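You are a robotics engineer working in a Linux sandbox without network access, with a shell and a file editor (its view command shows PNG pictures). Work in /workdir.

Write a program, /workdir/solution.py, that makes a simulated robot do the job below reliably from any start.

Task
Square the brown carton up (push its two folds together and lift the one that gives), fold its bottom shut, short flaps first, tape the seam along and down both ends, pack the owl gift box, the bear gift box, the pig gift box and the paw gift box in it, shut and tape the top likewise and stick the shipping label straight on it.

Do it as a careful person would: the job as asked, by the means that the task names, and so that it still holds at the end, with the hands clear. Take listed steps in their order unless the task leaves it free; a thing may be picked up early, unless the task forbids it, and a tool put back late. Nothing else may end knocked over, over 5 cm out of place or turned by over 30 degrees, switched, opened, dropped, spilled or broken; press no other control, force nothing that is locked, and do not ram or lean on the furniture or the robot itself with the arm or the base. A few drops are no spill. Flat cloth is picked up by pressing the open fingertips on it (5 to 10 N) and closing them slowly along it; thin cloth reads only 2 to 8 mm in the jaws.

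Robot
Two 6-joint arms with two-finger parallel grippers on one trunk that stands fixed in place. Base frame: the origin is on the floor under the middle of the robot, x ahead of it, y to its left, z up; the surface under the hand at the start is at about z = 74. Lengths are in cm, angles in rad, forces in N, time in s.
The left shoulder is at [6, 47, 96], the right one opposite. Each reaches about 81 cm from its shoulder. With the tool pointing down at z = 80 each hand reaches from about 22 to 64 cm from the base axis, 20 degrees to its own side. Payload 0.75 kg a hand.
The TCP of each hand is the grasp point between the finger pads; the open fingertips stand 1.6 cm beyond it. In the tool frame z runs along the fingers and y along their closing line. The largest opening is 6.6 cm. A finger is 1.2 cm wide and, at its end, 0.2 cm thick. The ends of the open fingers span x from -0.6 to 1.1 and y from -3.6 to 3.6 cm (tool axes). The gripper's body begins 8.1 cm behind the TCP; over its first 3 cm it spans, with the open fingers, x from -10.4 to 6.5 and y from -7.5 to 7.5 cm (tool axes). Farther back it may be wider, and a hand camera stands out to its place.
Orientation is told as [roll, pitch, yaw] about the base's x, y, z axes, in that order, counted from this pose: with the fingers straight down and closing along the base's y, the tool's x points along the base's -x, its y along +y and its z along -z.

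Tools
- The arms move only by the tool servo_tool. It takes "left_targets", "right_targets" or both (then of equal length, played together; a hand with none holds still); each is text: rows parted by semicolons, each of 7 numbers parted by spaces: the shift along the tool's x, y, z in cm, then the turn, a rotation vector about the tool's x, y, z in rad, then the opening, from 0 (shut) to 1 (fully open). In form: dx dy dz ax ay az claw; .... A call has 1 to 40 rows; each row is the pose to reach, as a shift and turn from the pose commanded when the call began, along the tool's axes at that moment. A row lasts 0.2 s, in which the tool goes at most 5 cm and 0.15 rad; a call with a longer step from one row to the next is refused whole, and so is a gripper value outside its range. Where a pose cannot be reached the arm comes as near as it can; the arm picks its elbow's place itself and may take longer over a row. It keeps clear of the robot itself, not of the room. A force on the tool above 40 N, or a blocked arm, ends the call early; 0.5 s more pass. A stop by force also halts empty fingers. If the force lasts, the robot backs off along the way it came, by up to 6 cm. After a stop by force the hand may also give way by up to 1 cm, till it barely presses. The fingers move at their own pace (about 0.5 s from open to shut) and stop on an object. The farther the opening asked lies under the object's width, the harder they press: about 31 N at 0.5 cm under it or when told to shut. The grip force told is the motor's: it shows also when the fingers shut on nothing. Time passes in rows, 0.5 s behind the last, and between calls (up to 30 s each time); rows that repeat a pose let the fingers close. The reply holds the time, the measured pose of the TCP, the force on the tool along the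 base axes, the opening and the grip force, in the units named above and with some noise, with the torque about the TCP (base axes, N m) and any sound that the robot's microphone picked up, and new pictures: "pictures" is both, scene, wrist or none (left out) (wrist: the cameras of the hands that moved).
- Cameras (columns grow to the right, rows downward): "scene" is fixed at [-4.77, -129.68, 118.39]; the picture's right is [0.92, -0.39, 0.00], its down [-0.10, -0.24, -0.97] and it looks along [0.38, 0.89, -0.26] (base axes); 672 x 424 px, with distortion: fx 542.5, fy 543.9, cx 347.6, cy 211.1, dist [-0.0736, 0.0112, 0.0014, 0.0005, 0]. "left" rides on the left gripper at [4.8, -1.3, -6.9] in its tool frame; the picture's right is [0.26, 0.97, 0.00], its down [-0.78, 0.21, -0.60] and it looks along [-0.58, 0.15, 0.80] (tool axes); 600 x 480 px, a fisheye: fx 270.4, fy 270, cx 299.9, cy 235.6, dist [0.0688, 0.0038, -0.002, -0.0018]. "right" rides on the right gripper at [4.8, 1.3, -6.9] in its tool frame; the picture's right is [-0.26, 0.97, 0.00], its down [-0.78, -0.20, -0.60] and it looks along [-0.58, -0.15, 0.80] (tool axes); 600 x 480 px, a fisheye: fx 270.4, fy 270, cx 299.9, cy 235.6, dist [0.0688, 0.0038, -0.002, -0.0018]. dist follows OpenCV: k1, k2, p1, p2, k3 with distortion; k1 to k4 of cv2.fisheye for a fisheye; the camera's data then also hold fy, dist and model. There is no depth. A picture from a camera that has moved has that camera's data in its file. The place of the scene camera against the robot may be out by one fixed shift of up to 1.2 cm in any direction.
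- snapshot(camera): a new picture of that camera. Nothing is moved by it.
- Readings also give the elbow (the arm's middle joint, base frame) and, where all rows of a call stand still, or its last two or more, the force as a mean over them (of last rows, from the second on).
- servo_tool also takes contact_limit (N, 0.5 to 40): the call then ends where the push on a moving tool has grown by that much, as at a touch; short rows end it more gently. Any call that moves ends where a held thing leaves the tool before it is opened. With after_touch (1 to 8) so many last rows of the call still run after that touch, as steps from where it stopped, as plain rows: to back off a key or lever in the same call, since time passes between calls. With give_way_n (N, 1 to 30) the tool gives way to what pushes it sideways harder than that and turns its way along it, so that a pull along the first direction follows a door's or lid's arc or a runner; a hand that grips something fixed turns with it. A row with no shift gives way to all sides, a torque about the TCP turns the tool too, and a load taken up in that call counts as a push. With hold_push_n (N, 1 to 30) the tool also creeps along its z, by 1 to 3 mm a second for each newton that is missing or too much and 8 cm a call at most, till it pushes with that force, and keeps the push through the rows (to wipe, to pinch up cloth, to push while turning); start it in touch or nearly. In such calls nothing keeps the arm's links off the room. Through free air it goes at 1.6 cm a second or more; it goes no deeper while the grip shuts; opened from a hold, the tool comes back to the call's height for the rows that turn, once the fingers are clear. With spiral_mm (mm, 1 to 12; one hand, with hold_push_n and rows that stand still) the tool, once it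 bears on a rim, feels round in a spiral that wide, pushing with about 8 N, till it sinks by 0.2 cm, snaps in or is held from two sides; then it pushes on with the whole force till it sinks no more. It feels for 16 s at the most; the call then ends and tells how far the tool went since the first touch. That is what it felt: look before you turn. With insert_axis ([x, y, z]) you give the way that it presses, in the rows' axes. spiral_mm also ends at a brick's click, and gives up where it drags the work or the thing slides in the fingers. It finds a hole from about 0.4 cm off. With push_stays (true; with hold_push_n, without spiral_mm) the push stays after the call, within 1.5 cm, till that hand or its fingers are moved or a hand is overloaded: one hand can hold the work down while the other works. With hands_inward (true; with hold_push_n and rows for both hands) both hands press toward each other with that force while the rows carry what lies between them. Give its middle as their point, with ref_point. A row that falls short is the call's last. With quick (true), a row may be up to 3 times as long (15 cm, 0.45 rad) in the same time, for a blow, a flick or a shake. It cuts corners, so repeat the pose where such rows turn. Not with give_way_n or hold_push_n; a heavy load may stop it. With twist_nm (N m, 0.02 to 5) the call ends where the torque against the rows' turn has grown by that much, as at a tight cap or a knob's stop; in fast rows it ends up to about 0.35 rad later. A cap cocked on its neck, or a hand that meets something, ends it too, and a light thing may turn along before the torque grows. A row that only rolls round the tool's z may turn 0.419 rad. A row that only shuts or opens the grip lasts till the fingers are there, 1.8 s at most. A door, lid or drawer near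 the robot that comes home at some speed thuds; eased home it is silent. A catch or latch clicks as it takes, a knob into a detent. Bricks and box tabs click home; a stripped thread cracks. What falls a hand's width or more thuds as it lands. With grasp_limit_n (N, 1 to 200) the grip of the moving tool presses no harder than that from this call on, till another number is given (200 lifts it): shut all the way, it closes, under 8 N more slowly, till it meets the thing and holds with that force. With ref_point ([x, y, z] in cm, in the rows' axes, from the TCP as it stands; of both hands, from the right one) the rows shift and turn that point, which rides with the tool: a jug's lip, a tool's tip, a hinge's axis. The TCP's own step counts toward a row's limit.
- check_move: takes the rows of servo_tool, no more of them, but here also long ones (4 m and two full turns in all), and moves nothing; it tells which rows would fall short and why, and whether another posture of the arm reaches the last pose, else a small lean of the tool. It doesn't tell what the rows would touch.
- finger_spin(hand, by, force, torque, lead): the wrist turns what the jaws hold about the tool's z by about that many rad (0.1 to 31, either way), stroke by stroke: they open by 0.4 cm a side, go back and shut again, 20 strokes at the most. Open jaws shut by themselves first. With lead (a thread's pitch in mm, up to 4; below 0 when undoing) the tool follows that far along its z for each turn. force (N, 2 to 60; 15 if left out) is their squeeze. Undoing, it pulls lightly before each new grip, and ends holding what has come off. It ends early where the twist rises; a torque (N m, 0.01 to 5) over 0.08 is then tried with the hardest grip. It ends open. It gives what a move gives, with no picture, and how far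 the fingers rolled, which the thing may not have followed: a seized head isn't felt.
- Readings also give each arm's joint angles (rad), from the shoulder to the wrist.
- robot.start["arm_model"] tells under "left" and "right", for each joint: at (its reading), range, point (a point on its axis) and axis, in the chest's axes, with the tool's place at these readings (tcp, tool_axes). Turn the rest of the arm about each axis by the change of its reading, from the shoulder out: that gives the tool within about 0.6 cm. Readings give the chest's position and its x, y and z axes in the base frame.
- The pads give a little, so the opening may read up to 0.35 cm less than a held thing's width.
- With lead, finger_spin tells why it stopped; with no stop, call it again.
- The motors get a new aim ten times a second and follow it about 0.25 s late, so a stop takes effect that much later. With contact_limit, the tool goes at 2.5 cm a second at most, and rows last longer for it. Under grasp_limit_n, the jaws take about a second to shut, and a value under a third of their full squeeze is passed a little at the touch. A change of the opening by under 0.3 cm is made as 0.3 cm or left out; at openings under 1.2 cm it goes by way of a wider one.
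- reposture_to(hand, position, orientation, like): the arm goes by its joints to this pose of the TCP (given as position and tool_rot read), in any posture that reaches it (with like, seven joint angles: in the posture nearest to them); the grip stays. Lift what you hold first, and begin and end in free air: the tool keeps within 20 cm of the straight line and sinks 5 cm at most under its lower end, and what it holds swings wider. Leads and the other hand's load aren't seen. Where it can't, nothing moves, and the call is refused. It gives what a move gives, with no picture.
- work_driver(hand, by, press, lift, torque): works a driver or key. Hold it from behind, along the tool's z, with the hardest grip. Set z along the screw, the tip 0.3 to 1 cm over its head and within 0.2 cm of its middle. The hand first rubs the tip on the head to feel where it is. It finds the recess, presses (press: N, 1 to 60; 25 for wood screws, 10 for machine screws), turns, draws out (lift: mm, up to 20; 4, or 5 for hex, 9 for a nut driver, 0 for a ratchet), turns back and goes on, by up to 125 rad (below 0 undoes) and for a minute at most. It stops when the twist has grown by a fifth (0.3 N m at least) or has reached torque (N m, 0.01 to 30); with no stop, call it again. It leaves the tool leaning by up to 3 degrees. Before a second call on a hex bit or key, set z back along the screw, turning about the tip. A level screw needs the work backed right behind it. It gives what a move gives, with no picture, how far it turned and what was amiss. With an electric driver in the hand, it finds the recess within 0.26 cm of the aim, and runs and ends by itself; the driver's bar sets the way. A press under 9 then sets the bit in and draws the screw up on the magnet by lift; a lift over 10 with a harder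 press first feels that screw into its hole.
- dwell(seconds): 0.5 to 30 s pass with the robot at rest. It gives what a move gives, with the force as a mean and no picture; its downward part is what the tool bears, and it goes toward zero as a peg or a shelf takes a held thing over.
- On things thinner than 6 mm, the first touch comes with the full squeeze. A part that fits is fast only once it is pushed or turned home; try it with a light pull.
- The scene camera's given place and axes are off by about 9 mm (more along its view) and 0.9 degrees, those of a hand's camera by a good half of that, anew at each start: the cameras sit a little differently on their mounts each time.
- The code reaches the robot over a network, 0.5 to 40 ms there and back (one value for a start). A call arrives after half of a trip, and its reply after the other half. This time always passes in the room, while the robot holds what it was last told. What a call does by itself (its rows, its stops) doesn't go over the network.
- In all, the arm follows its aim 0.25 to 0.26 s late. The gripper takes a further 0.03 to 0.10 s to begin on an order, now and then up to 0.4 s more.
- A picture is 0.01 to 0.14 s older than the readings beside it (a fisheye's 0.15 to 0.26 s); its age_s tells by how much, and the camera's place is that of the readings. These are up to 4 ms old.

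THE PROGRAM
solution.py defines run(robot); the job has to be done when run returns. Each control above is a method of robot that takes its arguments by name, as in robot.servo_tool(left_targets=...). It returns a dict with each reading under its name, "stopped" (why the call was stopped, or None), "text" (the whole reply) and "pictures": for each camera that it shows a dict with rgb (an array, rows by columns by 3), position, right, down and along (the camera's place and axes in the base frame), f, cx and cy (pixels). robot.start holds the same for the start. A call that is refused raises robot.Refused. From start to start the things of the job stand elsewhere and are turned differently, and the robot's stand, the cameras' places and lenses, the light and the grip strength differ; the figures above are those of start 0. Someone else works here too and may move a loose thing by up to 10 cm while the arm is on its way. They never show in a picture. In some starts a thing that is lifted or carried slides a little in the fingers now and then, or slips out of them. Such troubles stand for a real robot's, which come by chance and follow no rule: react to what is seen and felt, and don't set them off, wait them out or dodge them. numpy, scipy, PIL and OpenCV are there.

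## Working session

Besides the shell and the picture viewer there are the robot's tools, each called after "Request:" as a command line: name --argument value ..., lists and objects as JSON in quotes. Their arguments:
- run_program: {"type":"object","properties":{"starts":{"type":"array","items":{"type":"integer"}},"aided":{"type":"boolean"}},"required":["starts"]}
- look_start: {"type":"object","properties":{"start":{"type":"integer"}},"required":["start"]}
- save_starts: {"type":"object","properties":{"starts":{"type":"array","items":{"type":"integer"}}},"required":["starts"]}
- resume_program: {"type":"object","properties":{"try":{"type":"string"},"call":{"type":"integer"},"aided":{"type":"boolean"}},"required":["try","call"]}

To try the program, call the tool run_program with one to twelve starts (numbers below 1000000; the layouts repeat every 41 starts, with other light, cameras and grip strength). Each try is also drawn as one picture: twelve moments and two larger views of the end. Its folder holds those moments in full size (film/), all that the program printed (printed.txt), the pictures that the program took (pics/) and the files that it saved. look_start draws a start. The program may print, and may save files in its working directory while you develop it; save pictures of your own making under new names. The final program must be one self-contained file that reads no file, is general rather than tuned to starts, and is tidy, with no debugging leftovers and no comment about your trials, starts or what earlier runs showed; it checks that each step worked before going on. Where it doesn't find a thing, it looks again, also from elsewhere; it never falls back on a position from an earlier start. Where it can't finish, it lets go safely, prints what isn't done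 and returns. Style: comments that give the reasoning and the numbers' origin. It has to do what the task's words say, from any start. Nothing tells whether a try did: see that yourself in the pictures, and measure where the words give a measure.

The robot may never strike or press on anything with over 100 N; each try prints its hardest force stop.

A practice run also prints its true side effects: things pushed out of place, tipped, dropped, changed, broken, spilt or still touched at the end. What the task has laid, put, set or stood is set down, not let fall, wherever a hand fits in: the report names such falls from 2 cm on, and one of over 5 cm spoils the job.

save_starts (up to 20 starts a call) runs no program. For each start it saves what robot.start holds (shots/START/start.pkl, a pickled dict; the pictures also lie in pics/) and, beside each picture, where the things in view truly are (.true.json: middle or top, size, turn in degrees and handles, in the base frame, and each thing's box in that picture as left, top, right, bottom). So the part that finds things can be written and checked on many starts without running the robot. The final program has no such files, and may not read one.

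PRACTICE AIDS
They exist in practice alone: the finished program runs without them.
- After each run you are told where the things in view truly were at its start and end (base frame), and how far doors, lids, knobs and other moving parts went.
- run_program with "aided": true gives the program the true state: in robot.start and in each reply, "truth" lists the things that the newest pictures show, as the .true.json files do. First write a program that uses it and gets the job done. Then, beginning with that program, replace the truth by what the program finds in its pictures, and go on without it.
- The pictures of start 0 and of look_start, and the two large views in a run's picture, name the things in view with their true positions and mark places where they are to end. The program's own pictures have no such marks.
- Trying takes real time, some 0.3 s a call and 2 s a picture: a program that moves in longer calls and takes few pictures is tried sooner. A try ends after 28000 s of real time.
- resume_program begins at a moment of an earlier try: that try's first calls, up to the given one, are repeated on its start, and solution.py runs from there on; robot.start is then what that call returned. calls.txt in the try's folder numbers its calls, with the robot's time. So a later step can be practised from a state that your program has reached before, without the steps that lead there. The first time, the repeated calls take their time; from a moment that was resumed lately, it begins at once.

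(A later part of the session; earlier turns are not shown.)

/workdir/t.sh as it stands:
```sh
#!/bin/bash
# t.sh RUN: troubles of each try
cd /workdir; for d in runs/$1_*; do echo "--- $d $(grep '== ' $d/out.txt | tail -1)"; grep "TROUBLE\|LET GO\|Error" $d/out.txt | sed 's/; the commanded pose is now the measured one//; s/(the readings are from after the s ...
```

```bash
cd /workdir && wc -l p/* && cat p/80_job.py
```

```text
   147 p/10_geometry.py
   119 p/20_arm.py
   359 p/30_things.py
   250 p/40_rig.py
   136 p/50_view.py
    93 p/55_fit.py
   308 p/60_eyes.py
   532 p/70_plans.py
   547 p/80_job.py
  2491 total


# ==== The job =====================================================================================

GIFT_SQUEEZE = 10  # holds a gift box, and doesn't dent it
PAT = -6 * Z  # sticks the label, and hardly bends the flap under it
HOLD_DOWN = -18 * Z  # flattens both long flaps, and keeps the carton from sliding under the gun


# What a hand holds, how wide the fingers stand on it, and how it is put down safely.
Held = namedtuple('Held', 'name thing width put_down')


class Job:
    def __init__(self, robot):
        self.scene = Scene()
        self.things, self.rig = self.scene.things, Rig(robot, self.scene)
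        self.eyes = Eyes(self.rig)
        self.folding = self.taping = self.packing = self.packer = self.needed = self.gun_home = None
        self.higher = 0.06  # the fingertips come to rest that much too low
        self.unsure = ()  # flaps that may stand anyhow if the step breaks off
        self.held, self.troubles = {}, (Trouble, robot.Refused)

    @property
    def carton(self):
        return self.things['carton']

    @carton.setter
    def carton(self, carton):
        self.things['carton'] = carton

    def approach(self, name, planner, *claws, alone=True):
        """Takes the hands to the starts of their plans and looks again from there, since a thing
        may be moved while they are on their way. Returns the plans, put right by that look."""
        for _ in range(3):
            before, plans = self.things[name].pose, planner(self.things[name])
            plans = [plans] if isinstance(plans, Plan) else plans
            expect(least_room(plans) > -1.5, f'there is no room for the hands at the {name}')
            sides = [plan.side for plan in plans]
            self.rig.rest(*(side for side in SIDES if alone and side not in sides))
            for plan, claw in sorted(zip(plans, claws), key=lambda pair: self.rig.rests(pair[0].side)):
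                self.rig.travel(plan.side, plan.path[0], claw)
            if not self.eyes.glance(name, *sides, 'scene'):
                self.eyes.find(name, sides[0])
            elif near(before, self.things[name].pose, 1.5, 6):
                shift = self.things[name].pose @ inv(before)
                return [plan._replace(path=shift @ plan.path) for plan in plans]
        raise Trouble(f'the {name} is not where it seemed to be')

    def carry(self, side, name, put_down):
        hand, thing = self.rig.hands[side], self.things.pop(name)
        hand.hold(thing, inv(thing.pose) @ hand.now)
        self.held[side] = Held(name, thing, hand.width, partial(put_down, side))

    def see_load(self, side, *cameras):
        name, thing, width, _ = self.held[side]
        grip = self.eyes.grip_on(side, name, thing, side, *cameras)
        expect(self.rig.hands[side].width > width / 2, f'the {name} has slipped out')
        return grip

    def release(self, side, claw, thing=None):
        hand, held = self.rig.hands[side], self.held.pop(side)
        self.things[held.name] = thing or held.thing.but(pose=hand.now @ inv(hand.load.grip))
        hand.load = Load()
        self.rig.grip(side, claw)

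    def lower(self, side):
        """Sets the load down on the table under the hand."""
        hand = self.rig.hands[side]
        bulk = moved(hand.now, hand.load.bulk)
        self.rig.move({side: [at(z=TABLE - (bulk[:, 2] - 0.6 * bulk[:, 3]).min()) @ hand.now]}, 5)
        self.release(side, 0.6)
        self.rig.back_off(side)

    # ---- Making room

    def lay_out(self):
        """Chooses where each step is done as if the gift boxes weren't there."""
        clear = self.scene.without(*GIFT_SIZES)
        self.taping, plans = choose_taping_spot(clear)
        self.folding, folding = choose_folding_spot(clear, self.taping)
        squaring, opening = choose_squaring_spot(clear, self.carton, self.folding)
        for self.packer in SIDES:  # the left hand is nearer to the boxes, the right one to the carton
            self.packing, packing = choose_packing_spot(clear, self.taping, self.packer)
            if least_room(packing[:len(GIFT_SIZES)]) > 0.3:
                break
        cartons = (self.taping, self.folding, self.packing.but(pose=self.packing.pose @ at(2)), self.packing,
                   Flat(squaring.pose @ at(0, 7)))
        bulk = np.vstack([plan.swept.reshape(-1, 5) for plan in plans + folding + opening + packing]
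                         + [moved(carton.pose, carton.bulk) for carton in cartons])
        self.needed = bulk[bulk[:, 2] - bulk[:, 3] < TABLE + 7]

    def in_the_way(self, name):
        gift = self.things[name]
        later = self.scene.without(carton=self.packing)
        return (gap_between(moved(gift.pose, gift.bulk), self.needed) < 2
                or plan_take_gift(later, name, self.packer).cost > 1.5)

    def make_room(self):
        """A box that the packing hand can't take is first passed to it by the other one."""
        ways = list(itertools.product(SLOTS, SIDES))
        while ways := [way for way in ways if self.in_the_way(way[0])]:
            name, side = min(ways, key=lambda way: (
                plan_take_gift(self.scene, *way).cost + 3 * (way[1] != self.packer)))
            self.take_gift(name, side)
            self.park_gift(side)
            ways = [way for way in ways if way not in ((name, side), (name, OTHER[self.packer]))]

    def take_gift(self, name, side, carton=None):
        rig, hand = self.rig, self.rig.hands[side]
        plan, = self.approach(name, lambda _: plan_take_gift(self.scene, name, side, carton), 1.0)
        before = self.things[name].pose
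        rig.glide({side: plan.path[1:2]})
        expect(self.eyes.glance(name, side) and near(before, self.things[name].pose, 1.5, 10),
               f'the {name} box is not under the hand')
        goal = self.things[name].pose @ inv(before) @ plan.path[2]
        rig.move({side: [goal @ at(z=-4), goal]}, 4, contact_limit=12)
        expect(hand.miss[2] < self.things[name].half[2] - 0.5, f'a finger met the {name} box')
        expect(4.3 < rig.grip(side, 0, GIFT_SQUEEZE) < 5.9, f'the {name} box is not in the fingers')
        self.carry(side, name, self.park_gift)
        rig.move({side: plan_lift(self.scene, hand).path})

    def park_gift(self, side):
        rig, gift = self.rig, self.held[side].thing
        scene = self.scene.without(later=self.packing) if side == self.packer else self.scene
        plan = plan_park_gift(scene, gift, side, rig.hands[side].load.grip, self.needed, self.packer)
        spot = plan.path[-1] @ inv(rig.hands[side].load.grip)
        rig.travel(side, plan.path[0])
        grip = self.see_load(side)
        rig.move({side: at(z=vec(2, -0.2)) @ spot @ grip}, 5)
        self.release(side, 1.0, gift.but(pose=spot))
        rig.glide({side: [spot @ grip @ at(z=-8)]})

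    # ---- Squaring up

    def drag(self, chooser):
        """The carton may turn as it is dragged, so its goal is chosen anew each time."""
        rig = self.rig
        for _ in range(5):
            goal, _ = chooser()
            if goal is self.carton:
                return
            plan, = self.approach('carton', lambda carton: plan_drag(self.scene, carton, goal), 1.0)
            sunk = rig.press(RIGHT, plan.path[1], -10 * Z) @ inv(plan.path[1])
            way = place(plan.path[-2]) - place(plan.path[1])
            pull = 4 * way / max(norm(way), 4) - 10 * Z  # the table's friction is about 4 N
            rig.move({RIGHT: [*(Push(sunk @ pose, pull) for pose in plan.path[1:-1]),
                              Push(sunk @ plan.path[-2], -10 * Z), *plan.path[-2:]]}, 5)
            self.carton = goal
            self.eyes.find('carton', RIGHT, 30, 80)

    def touch_table(self, side, pose):
        """How much higher than thought the fingertips meet the table, starting from this pose."""
        self.rig.glide({side: [at(z=1.5) @ pose]}, 5)
        expect(self.rig.move({side: [at(z=-2.5) @ pose]}, 2, contact_limit=5), 'the table is not felt')
        return self.rig.hands[side].now[2, 3] - pose[2, 3]

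    def raise_walls(self):
        """The left fingertips stand on the table as a stop. The right ones push the other fold
        toward them and lift it, then lead it round, pressing toward its crease to stay on it.

        The push opens the carton only if it meets the edge of the upper layer, which is 0.35 cm
        thick. The way in which a try fails tells whether the next must be higher or lower.
        """
        rig = self.rig
        left, right = self.approach('carton', lambda carton: plan_square(self.scene, *flattened(carton)), 0, 0)
        flat, risen = flattened(self.carton)
        turn = flat.pose[:3, :3]
        stop = at(z=self.touch_table(LEFT, left.path[1])) @ left.path[2]
        beside, fold = at(z=self.touch_table(RIGHT, right.path[1]) + self.higher) @ right.path[2:4]
        rig.glide({RIGHT: [at(z=1) @ beside, beside]}, 4)
        rig.move({LEFT: [stop, Push(stop, -8 * Z)], RIGHT: [fold]}, 3)

        def pushes(angle, more=0):
            squeeze = np.interp(angle, (10, 30, 80, 110, OVERBEND), (14, 9, 8, 8, 3)) + more
            spoke = vec(0, cos(angle), -sin(angle))
            diagonal = 2 * WIDTH * spoke + 2 * LENGTH * Y
            force = squeeze * diagonal / norm(diagonal) + np.interp(angle, (10, 80), (0, 8)) * spoke
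            return (Push(stop, turn @ (0, -0.5 * squeeze, -8)),
                    Push(at(*turn @ place(on_arc(angle) - on_arc(risen))) @ fold, turn @ force))

        def squeeze_along(angles, more=0):
            """Tells how far apart the folds are then."""
            rig.move(dict(zip(SIDES, zip(*(pushes(angle, more) for angle in np.maximum(angles, risen))))), 3)
            if rig.right.miss @ turn @ Y > 2:
                self.higher -= 0.17
                raise Trouble('the fingertips slipped over the fold')
            return apart(rig.left.now, rig.right.now)[0]

        # At 30 degrees the folds are 1.3 cm nearer to each other, unless the carton only tilts.
        shut = squeeze_along([risen]) - 0.6
        if squeeze_along((7, 14, 22, 30)) > shut and risen < 10:
            self.higher += 0.17
            squeeze_along((22, 14, 7, risen), -3)
            raise Trouble('the carton does not open')
        squeeze_along(range(40, 81, 10))
        self.carton = raised(Flat(flat.pose @ at(0, 1)), 90)
        rig.move({LEFT: [stop, *left.path[3:]]})
        rig.move({RIGHT: [pushes(angle)[1] for angle in np.linspace(90, OVERBEND, 5)]}, 4)
        rig.wait(15)
        rig.move({RIGHT: [Push(pose, force * share) for share, (_, (pose, force)) in
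                          zip((0.6, 0.4, 0.3, 0.2, 0), map(pushes, (125, 115, 105, 95, 85)))]}, 3)
        rig.glide({RIGHT: [at(*turn @ (0, -4, 4)) @ rig.right.aim]})

    def see_walls(self):
        """How far the short walls have risen."""
        flat, _ = flattened(self.carton)
        shapes = [flat, *(raised(flat, angle) for angle in (20, 40, 60, 80))]
        flat, risen = flattened(self.eyes.find('carton', RIGHT, 30, 60, shapes))
        if risen < 10:
            self.carton = flat
        return risen

    def square_up(self):
        for enough in (83, 83, 78, 78):  # folding the flaps draws the last few degrees straight
            if self.see_walls() > enough:
                return
            if isinstance(self.carton, Flat):
                self.drag(lambda: choose_squaring_spot(self.scene, self.carton, self.folding))
            self.raise_walls()
        raise Trouble('the carton does not stay square')

    def stand_up(self):
        rig, goal = self.rig, self.carton.put_at(self.packing if self.carton.floored else self.folding)
        if self.carton.upright:
            return
        plan, = self.approach('carton', lambda tube: plan_stand(self.scene, tube, goal), 0.9)
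        rig.move({RIGHT: plan.path[1:2]}, 5)
        self.pinch(RIGHT)
        rig.move({RIGHT: plan.path[2:-1]})
        self.release(RIGHT, 0.6, goal)
        rig.glide({RIGHT: plan.path[-1:]})

    def pinch(self, side):
        if not 0.1 < self.rig.grip(side, 0) < 0.7:
            self.rig.grip(side, 0.6)
            raise Trouble('the flap is not in the fingers')
        self.carry(side, 'carton', self.lower)

    # ---- Folding

    def slide(self, side, goal, leaving=None):
        """`leaving` is the way out for the other hand, if that is still at the carton."""
        rig, beside = self.rig, self.rig.hands[OTHER[side]].bulk() if leaving else NOTHING
        plan, = self.approach('carton', lambda carton: plan_slide(self.scene, carton, goal, side, beside),
                              0.6, alone=not leaving)
        rig.move({side: plan.path[1:2]}, 6)
        self.pinch(side)
        if leaving:
            rig.glide(leaving)
        rig.move({side: plan.path[2:-1]}, 6)
        self.release(side, 0.6)
        rig.glide({side: plan.path[-1:]})

    def lead_to(self, goal, within=1.5):
        for _ in range(4):
            carton = self.eyes.find('carton', LEFT)
            goal = carton.put_at(goal)
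            if near(carton.pose, goal.pose, within, 3.3 * within):
                return
            self.slide(RIGHT, goal)
        raise Trouble('the carton does not get to its place')

    def bend(self, pair, angle, seconds, rest):
        """Holds a pair of flaps at an angle until their creases have set, to come to `rest`."""
        plans = self.approach('carton', lambda carton: plan_bend(self.scene, carton, pair, angle), 0, 0)
        ways = {}
        for plan in plans:
            steps = np.diff(place(plan.path), axis=0)
            forces = steps / norm(steps)[:, None] * np.clip(np.arange(len(steps)) * 1.5 - 1.5, 0, 4)[:, None]
            ways[plan.side] = list(map(Push, plan.path[1:], forces))
        self.unsure = pair
        self.rig.move(ways, 5)
        expect(all(norm(hand.miss) < 2 for hand in self.rig.hands.values()), 'a flap is jammed')
        self.rig.wait(seconds)
        self.rig.glide({plan.side: plan.path[::-1] for plan in plans})
        before, self.carton = self.carton, self.carton.with_flaps(pair, rest)
        missed = [before, *(before.with_flaps([flap], rest) for flap in pair)] if angle > 0 else []
        self.eyes.find('carton', LEFT, or_else=missed)
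        self.unsure = ()
        return self.carton.flaps[list(pair)].mean()

    def splay(self, pair, rest):
        if self.carton.flaps[list(pair)].max() > rest / 2:
            self.bend(pair, SPLAY[rest], 10, rest)

    def fold_short(self):
        """The long flaps jam on short ones that stand more than about 6 degrees open."""
        self.lead_to(self.folding)
        self.splay(LONG, EASED)
        for more in (0, 6, 12):
            if self.bend(SHORT, SHORT_FOLD + more, 25, 90) > 85:
                return
        raise Trouble('the short flaps spring open')

    def fold_long(self):
        self.lead_to(self.taping)
        expect(self.bend(LONG, LONG_FOLD, 20, 53) > 42, 'the long flaps spring open')

    # ---- Taping

    def right_gun(self):
        """A gun that has slipped out may lie anyhow."""
        rig = self.rig
        for _ in range(5):
            gun = self.eyes.find('gun', RIGHT, 28, 80, self.things['gun'].fallen())
            if gun.upright and plan_take_gun(self.scene, gun).room > 0:
                return
            plan, = self.approach('gun', lambda gun: plan_right_gun(self.scene, gun, self.gun_home), 0.9)
            rig.move({RIGHT: plan.path[1:2]}, 6)
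            if rig.grip(RIGHT, 0) > 1.4:
                rig.move({RIGHT: plan.path[2:-1]}, 6)
            rig.grip(RIGHT, 1.0)
            self.things['gun'] = Gun(rig.right.now @ inv(plan.path[1]) @ gun.pose).fallen()[0]
            rig.back_off(RIGHT)

    def take_gun(self):
        rig = self.rig
        if self.gun_home:
            self.right_gun()
        expect(self.eyes.find('gun', RIGHT, 24, 80).upright, 'the gun does not lie on its proper side')
        plan, = self.approach('gun', partial(plan_take_gun, self.scene), 0.8)
        rig.move({RIGHT: plan.path[1:]}, 6)
        expect(1.4 < rig.grip(RIGHT, 0) < 2.6, 'the handle is not in the fingers')
        self.gun_home = self.gun_home or self.things['gun']
        self.carry(RIGHT, 'gun', partial(self.put_gun_back, inv(self.things['gun'].pose) @ rig.right.now))
        rig.move({RIGHT: [at(z=16) @ rig.right.aim]})
        rig.wait(2)

    def put_gun_back(self, first_grip, side):
        """Nose first; then the handle is lowered, and swivels back in the fingers."""
        def way(grip):
            share, nose = np.linspace(1, 0, 7), at(24.3, 0, -Gun.HEIGHT)
            swivel = max(to_steps(first_grip @ inv(grip))[4], 0)
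            return self.gun_home.pose @ nose @ ry(share * swivel) @ inv(nose) @ blend(first_grip, grip, share)

        rig, hand = self.rig, self.rig.hands[side]
        rig.travel(side, at(z=8) @ way(hand.load.grip)[0])
        rig.move({side: way(self.see_load(side, 'scene'))}, 6)
        self.release(side, 0.8, self.gun_home)
        self.gun_home = None
        rig.glide({side: [at(z=13) @ hand.aim]})

    def return_gun(self):
        if self.gun_home and RIGHT not in self.held:
            self.take_gun()
        if self.gun_home:
            self.held[RIGHT].put_down()

    def tape(self):
        rig = self.rig
        self.take_gun()
        holds = plan_hold(self.scene, self.carton)
        rig.travel(LEFT, holds[0].path[0], 1.0)
        expect(self.eyes.glance('carton', LEFT, 'scene'), 'the carton is not seen')
        holds = plan_hold(self.scene, self.carton)
        rig.move({LEFT: holds[0].path[:1]})
        rig.press(LEFT, holds[0].path[1], HOLD_DOWN, 1.2)
        self.carton = self.carton.with_flaps(range(4), 90)
        self.eyes.glance('carton', LEFT, 'scene')
        frame = self.carton.pose
        rig.travel(RIGHT, frame @ gun_at(*TAPE_START[0, :3]) @ self.see_load(RIGHT, 'scene'))
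        grip = self.see_load(RIGHT, 'scene')

        def roll(keys, speed=3):
            """The left hand pushes back, so that the carton doesn't slide."""
            along = np.outer(keys[:, 3], frame[:3, 0])
            rig.move({LEFT: [Push(rig.left.aim, HOLD_DOWN - 0.6 * force) for force in along],
                      RIGHT: list(map(Push, frame @ gun_at(*keys.T[:3]) @ grip, along + keys[:, 4:] * Z))}, speed)

        roll(TAPE_START, 4)
        roll(TAPE_UP)
        rig.move({LEFT: [rig.left.aim, at(z=5) @ rig.left.aim]})
        rig.left.claw = 0
        rig.move({LEFT: holds[1].path[:1]})
        rig.press(LEFT, holds[1].path[1], HOLD_DOWN)
        roll(TAPE_ON)
        rig.heard = ''
        for key in TAPE_CUT:
            if 'snap' not in rig.heard:
                roll(key[None], 4)
        roll(TAPE_OFF, 8)
        rig.glide({LEFT: [rig.left.aim, holds[1].path[0]]})
        rig.rest(LEFT)
        self.attempt('put the gun back', self.return_gun)
        expect(self.eyes.sees_tape(RIGHT, -1) and self.eyes.sees_tape(LEFT, 1), 'the tape has not stuck all along')

    # ---- Turning over and packing

    def turn_over(self):
        """A long flap that the carton stands on locks the short ones if it leans in by only 2
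        degrees. The left hand then sways the carton on them until both are out of the way."""
        rig = self.rig
        if self.carton.floored:  # it slipped out on the way
            return self.stand_up()
        left, right = self.approach('carton', lambda carton: [
            plan_steady(self.scene, carton), plan_turn_over(self.scene, carton, self.packing)], 0, 0.45)
        along, across = self.carton.pose[:3, :2].T
        pinned = rig.press(LEFT, left.path[1], -12 * Z)
        rig.glide({RIGHT: right.path[1:2]})
        rig.move({RIGHT: [blend(*right.path[1:3], 0.45), Push(right.path[2], 5 * along)]}, 2.5)
        for sway in (0.8, 1.6):
            if rig.right.miss @ along < -1:
                rig.move({LEFT: [Push(at(*y * across) @ pinned, -12 * Z) for y in (-sway, sway, 0)]}, 0.7)
        self.pinch(RIGHT)
        rig.move({RIGHT: right.path[2:3], LEFT: [pinned, left.path[0]]})
        rig.rest(LEFT)
        rig.move({RIGHT: right.path[3:-2]})
        self.release(RIGHT, 0.45, self.packing.with_flaps(SHORT + LONG, 0))
        # The inner finger is wedged between two flaps by now, and would take the carton along.
        self.slide(LEFT, self.packing, leaving={RIGHT: right.path[-2:]})

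    def open_top(self):
        self.lead_to(self.packing)
        for pair in (LONG, SHORT):
            self.splay(pair, SPLAYED[pair[0]])

    def pack(self, name):
        rig, side, hand = self.rig, self.packer, self.rig.hands[self.packer]
        self.lead_to(self.packing, 3)
        self.take_gift(name, side, self.carton)
        for _ in range(2):
            rig.travel(side, plan_pack(self.scene, self.carton, name, side, hand.load.grip).path[0])
            self.see_load(side)
            # The box hides much of the carton, so this look only tells whether that was moved.
            before = self.carton
            if self.eyes.glance('carton', side, 'scene') and near(before.pose, self.carton.pose, 1.2, 5):
                self.carton = before
        plan = plan_pack(self.scene, self.carton, name, side, hand.load.grip)
        expect(plan.room > -0.5, f'the hand does not get into the carton with the {name} box')
        rig.move({side: [*plan.path[:-1], at(z=-0.2) @ plan.path[-1]]}, 5)
        goal = self.carton.pose @ at(*slot(name)) @ rz(plan.choice.turn)
        self.release(side, min((hand.width + 1) / JAW, 1), self.held[side].thing.but(pose=goal))
        rig.glide({side: plan.path[-2::-1]}, 6)
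        if not self.eyes.glance(name, side):
            self.eyes.find(name, side, 24, 85)
        expect(near(self.things[name].pose, goal, 1.5, 20), f'the {name} box is not in its place')
        del self.things[name]

    # ---- The label

    def take_label(self):
        """It is too thin to be felt in the fingers, so a look at the feeder has to tell."""
        rig = self.rig
        self.eyes.find('feeder', LEFT, 20)
        self.drag(lambda: choose_labelling_spot(self.scene, self.carton))
        plan, = self.approach('feeder', partial(plan_take_label, self.scene), 0.5)
        rig.glide({LEFT: plan.path[1:2]}, 6)
        rig.move({LEFT: plan.path[2:3]}, 3)
        rig.grip(LEFT, 0)
        rig.move({LEFT: plan.path[3:]}, 4)
        expect(not self.eyes.sees_paint('feeder', LEFT), 'the label has stayed on the feeder')
        rig.left.hold(Label, label_grip(plan.choice))

    def lay_label(self):
        """The right fingertips pin the label down, since its glue clings to the left ones."""
        rig, eyes = self.rig, self.eyes
        plan = plan_lay_label(self.scene, self.carton, rig.left.load.grip)
        rig.travel(LEFT, plan.path[0])
        eyes.aim(RIGHT, Label(rig.left.now @ inv(rig.left.load.grip)).middle, 24, 70)
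        grip = eyes.grip_on(LEFT, 'label', Label(None), RIGHT)
        eyes.glance('carton', RIGHT, 'scene')
        plan = plan_lay_label(self.scene, self.carton, grip)
        label = Label(label_spot(self.carton, plan.choice))
        rig.travel(LEFT, plan.path[0])
        rig.move({LEFT: plan.path[1:2]}, 3)
        pin = plan_pat(self.scene, label, [(0, 0)], plan.swept[1])
        rig.travel(RIGHT, pin.path[0], 0)
        rig.press(RIGHT, pin.path[1], PAT)
        self.things['label'], rig.left.load = label, Load()
        rig.grip(LEFT, 0.2)
        rig.glide({LEFT: plan.path[2:]}, 4)
        rig.glide({RIGHT: [rig.right.aim, pin.path[0]]})

    def pat_label(self):
        rig, spots = self.rig, lattice((-4.2, 0, 4.2), (-2.4, 2.4))
        plan, = self.approach('label', lambda label: plan_pat(self.scene, label, spots), 0)
        sunk = rig.press(RIGHT, plan.path[1], PAT) @ inv(plan.path[1])
        pats = [key for spot in sunk @ plan.path[1:]
                for key in (at(z=1.5) @ spot, spot, Push(spot, PAT), spot, at(z=1.5) @ spot)]
        rig.glide({RIGHT: [*pats[3:], at(z=6) @ pats[-1]]}, 5)
        self.eyes.find('label', RIGHT, 24, 80)
        self.eyes.glance('carton', RIGHT, 'scene')
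        lies = inv(self.carton.pose) @ self.things['label'].pose
        corners = np.abs(apply(lies, Label.outline[:, 0]))[:, :2]
        expect(abs(wrap(yaw(lies), 180)) < 8 and (corners < (LENGTH + BOARD, WIDTH + BOARD)).all(),
               'the label does not lie straight on the top')

    # ---- All of it

    def steps(self):
        def closing(end):
            return [(f'fold the short {end} flaps', self.fold_short),
                    (f'fold the long {end} flaps', self.fold_long), (f'tape the {end}', self.tape)]

        return [('find the things', self.eyes.survey), ('lay the work out', self.lay_out),
                ('make room', self.make_room), ('square the carton up', self.square_up),
                ('stand it up', self.stand_up), *closing('bottom'), ('turn it over', self.turn_over),
                ('open its top', self.open_top),
                *((f'pack the {name} gift box', partial(self.pack, name)) for name in SLOTS),
                *closing('top'), ('take the label', self.take_label),
                ('lay the label on', self.lay_label), ('press the label down', self.pat_label)]

    def let_go(self):
        """Takes the hands out of a step that went wrong, puts down what they hold, and looks at
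        what the step may have left in disorder."""
        rig, fallen = self.rig, {}
        rig.wait(1.5)
        for side in (RIGHT, LEFT):
            held, hand = self.held.get(side), rig.hands[side]
            if held and hand.width < held.width / 2:
                shapes = held.thing.but(pose=hand.now @ inv(hand.load.grip)).fallen()
                fallen[held.name] = side, 34, 75, shapes[1:]
                self.release(side, 1.0, shapes[0])
            if side not in self.held or held.name != 'carton':
                with suppress(*self.troubles):
                    rig.back_off(side)
        for held in list(self.held.values()):
            held.put_down()
        for name, search in fallen.items():
            self.eyes.find(name, *search)
        for flap in self.unsure:
            self.eyes.find('carton', LEFT, or_else=[self.carton.with_flaps([flap], a) for a in range(-45, 91, 27)])
        self.unsure = ()

    def attempt(self, title, step):
        for _ in range(4):
            try:
                step()
                return True
            except self.troubles as trouble:
                print(f'Could not {title}: {trouble}')
            with suppress(*self.troubles):
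                self.let_go()
            if self.held:
                break
        return False


def run(robot):
    job = Job(robot)
    steps = job.steps()
    while steps and job.attempt(*steps[0]):
        del steps[0]
    if not job.held:
        job.attempt('take the hands away', partial(job.rig.rest, *SIDES))
    print('Not done: ' + '; '.join(title for title, _ in steps) if steps else 'Done.')
```

```bash
cd /workdir && ./t.sh 089
```

```text
--- runs/089_start11   631 == 3 square the carton up
  415 there is no room for the hands at the carton < square_up raise_walls approach approach
  519 there is no room for the hands at the carton < square_up raise_walls approach approach
  625 there is no room for the hands at the carton < square_up raise_walls approach approach
  728 there is no room for the hands at the carton < square_up raise_walls approach approach
--- runs/089_start18   461 == 3 square the carton up
  239 stopped in row 1 (left hand) the held thing left the tool < make_room park_gift travel glide move send
  350 the fingertips slipped over the fold < square_up raise_walls
  403 the fingertips slipped over the fold < square_up raise_walls
  449 the fingertips slipped over the fold < square_up raise_walls
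  495 the fingertips slipped over the fold < square_up raise_walls
--- runs/089_start2  1490 == 19 press the label down
 1000 the paw box is not under the hand < pack take_gift
--- runs/089_start22  1480 == 19 press the label down
--- runs/089_start26  1802 == 19 press the label down
  648 stopped in row 4 (right hand) the held thing left the tool < tape travel glide move send
  692 the carton is not seen < tape
  736 the carton is not seen < tape
  935 the flap is not in the fingers < turn_over
  985 the flap is not in the fingers < turn_over
 1035 the flap is not in the fingers < turn_over
--- runs/089_start6  1476 == 19 press the label down
  275 the carton does not open < square_up
  317 stopped in row 4 (right hand) the arm was blocked < square_up raise_walls squeeze_along move send
  356 stopped in row 3 (right hand) the arm was blocked < square_up raise_walls squeeze_along move send
--- runs/089_start7   725 == 5 fold the short bottom flaps
  475 a flap is jammed < fold_short bend
  630 stopped in row 30 (right hand) the force on the tool passed its limit at 43 N  < fold_short bend move send
  704 a flap is jammed < fold_short bend
  779 stopped in row 28 (right hand) the force on the tool passed its limit at 42 N  < fold_short bend move send
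```

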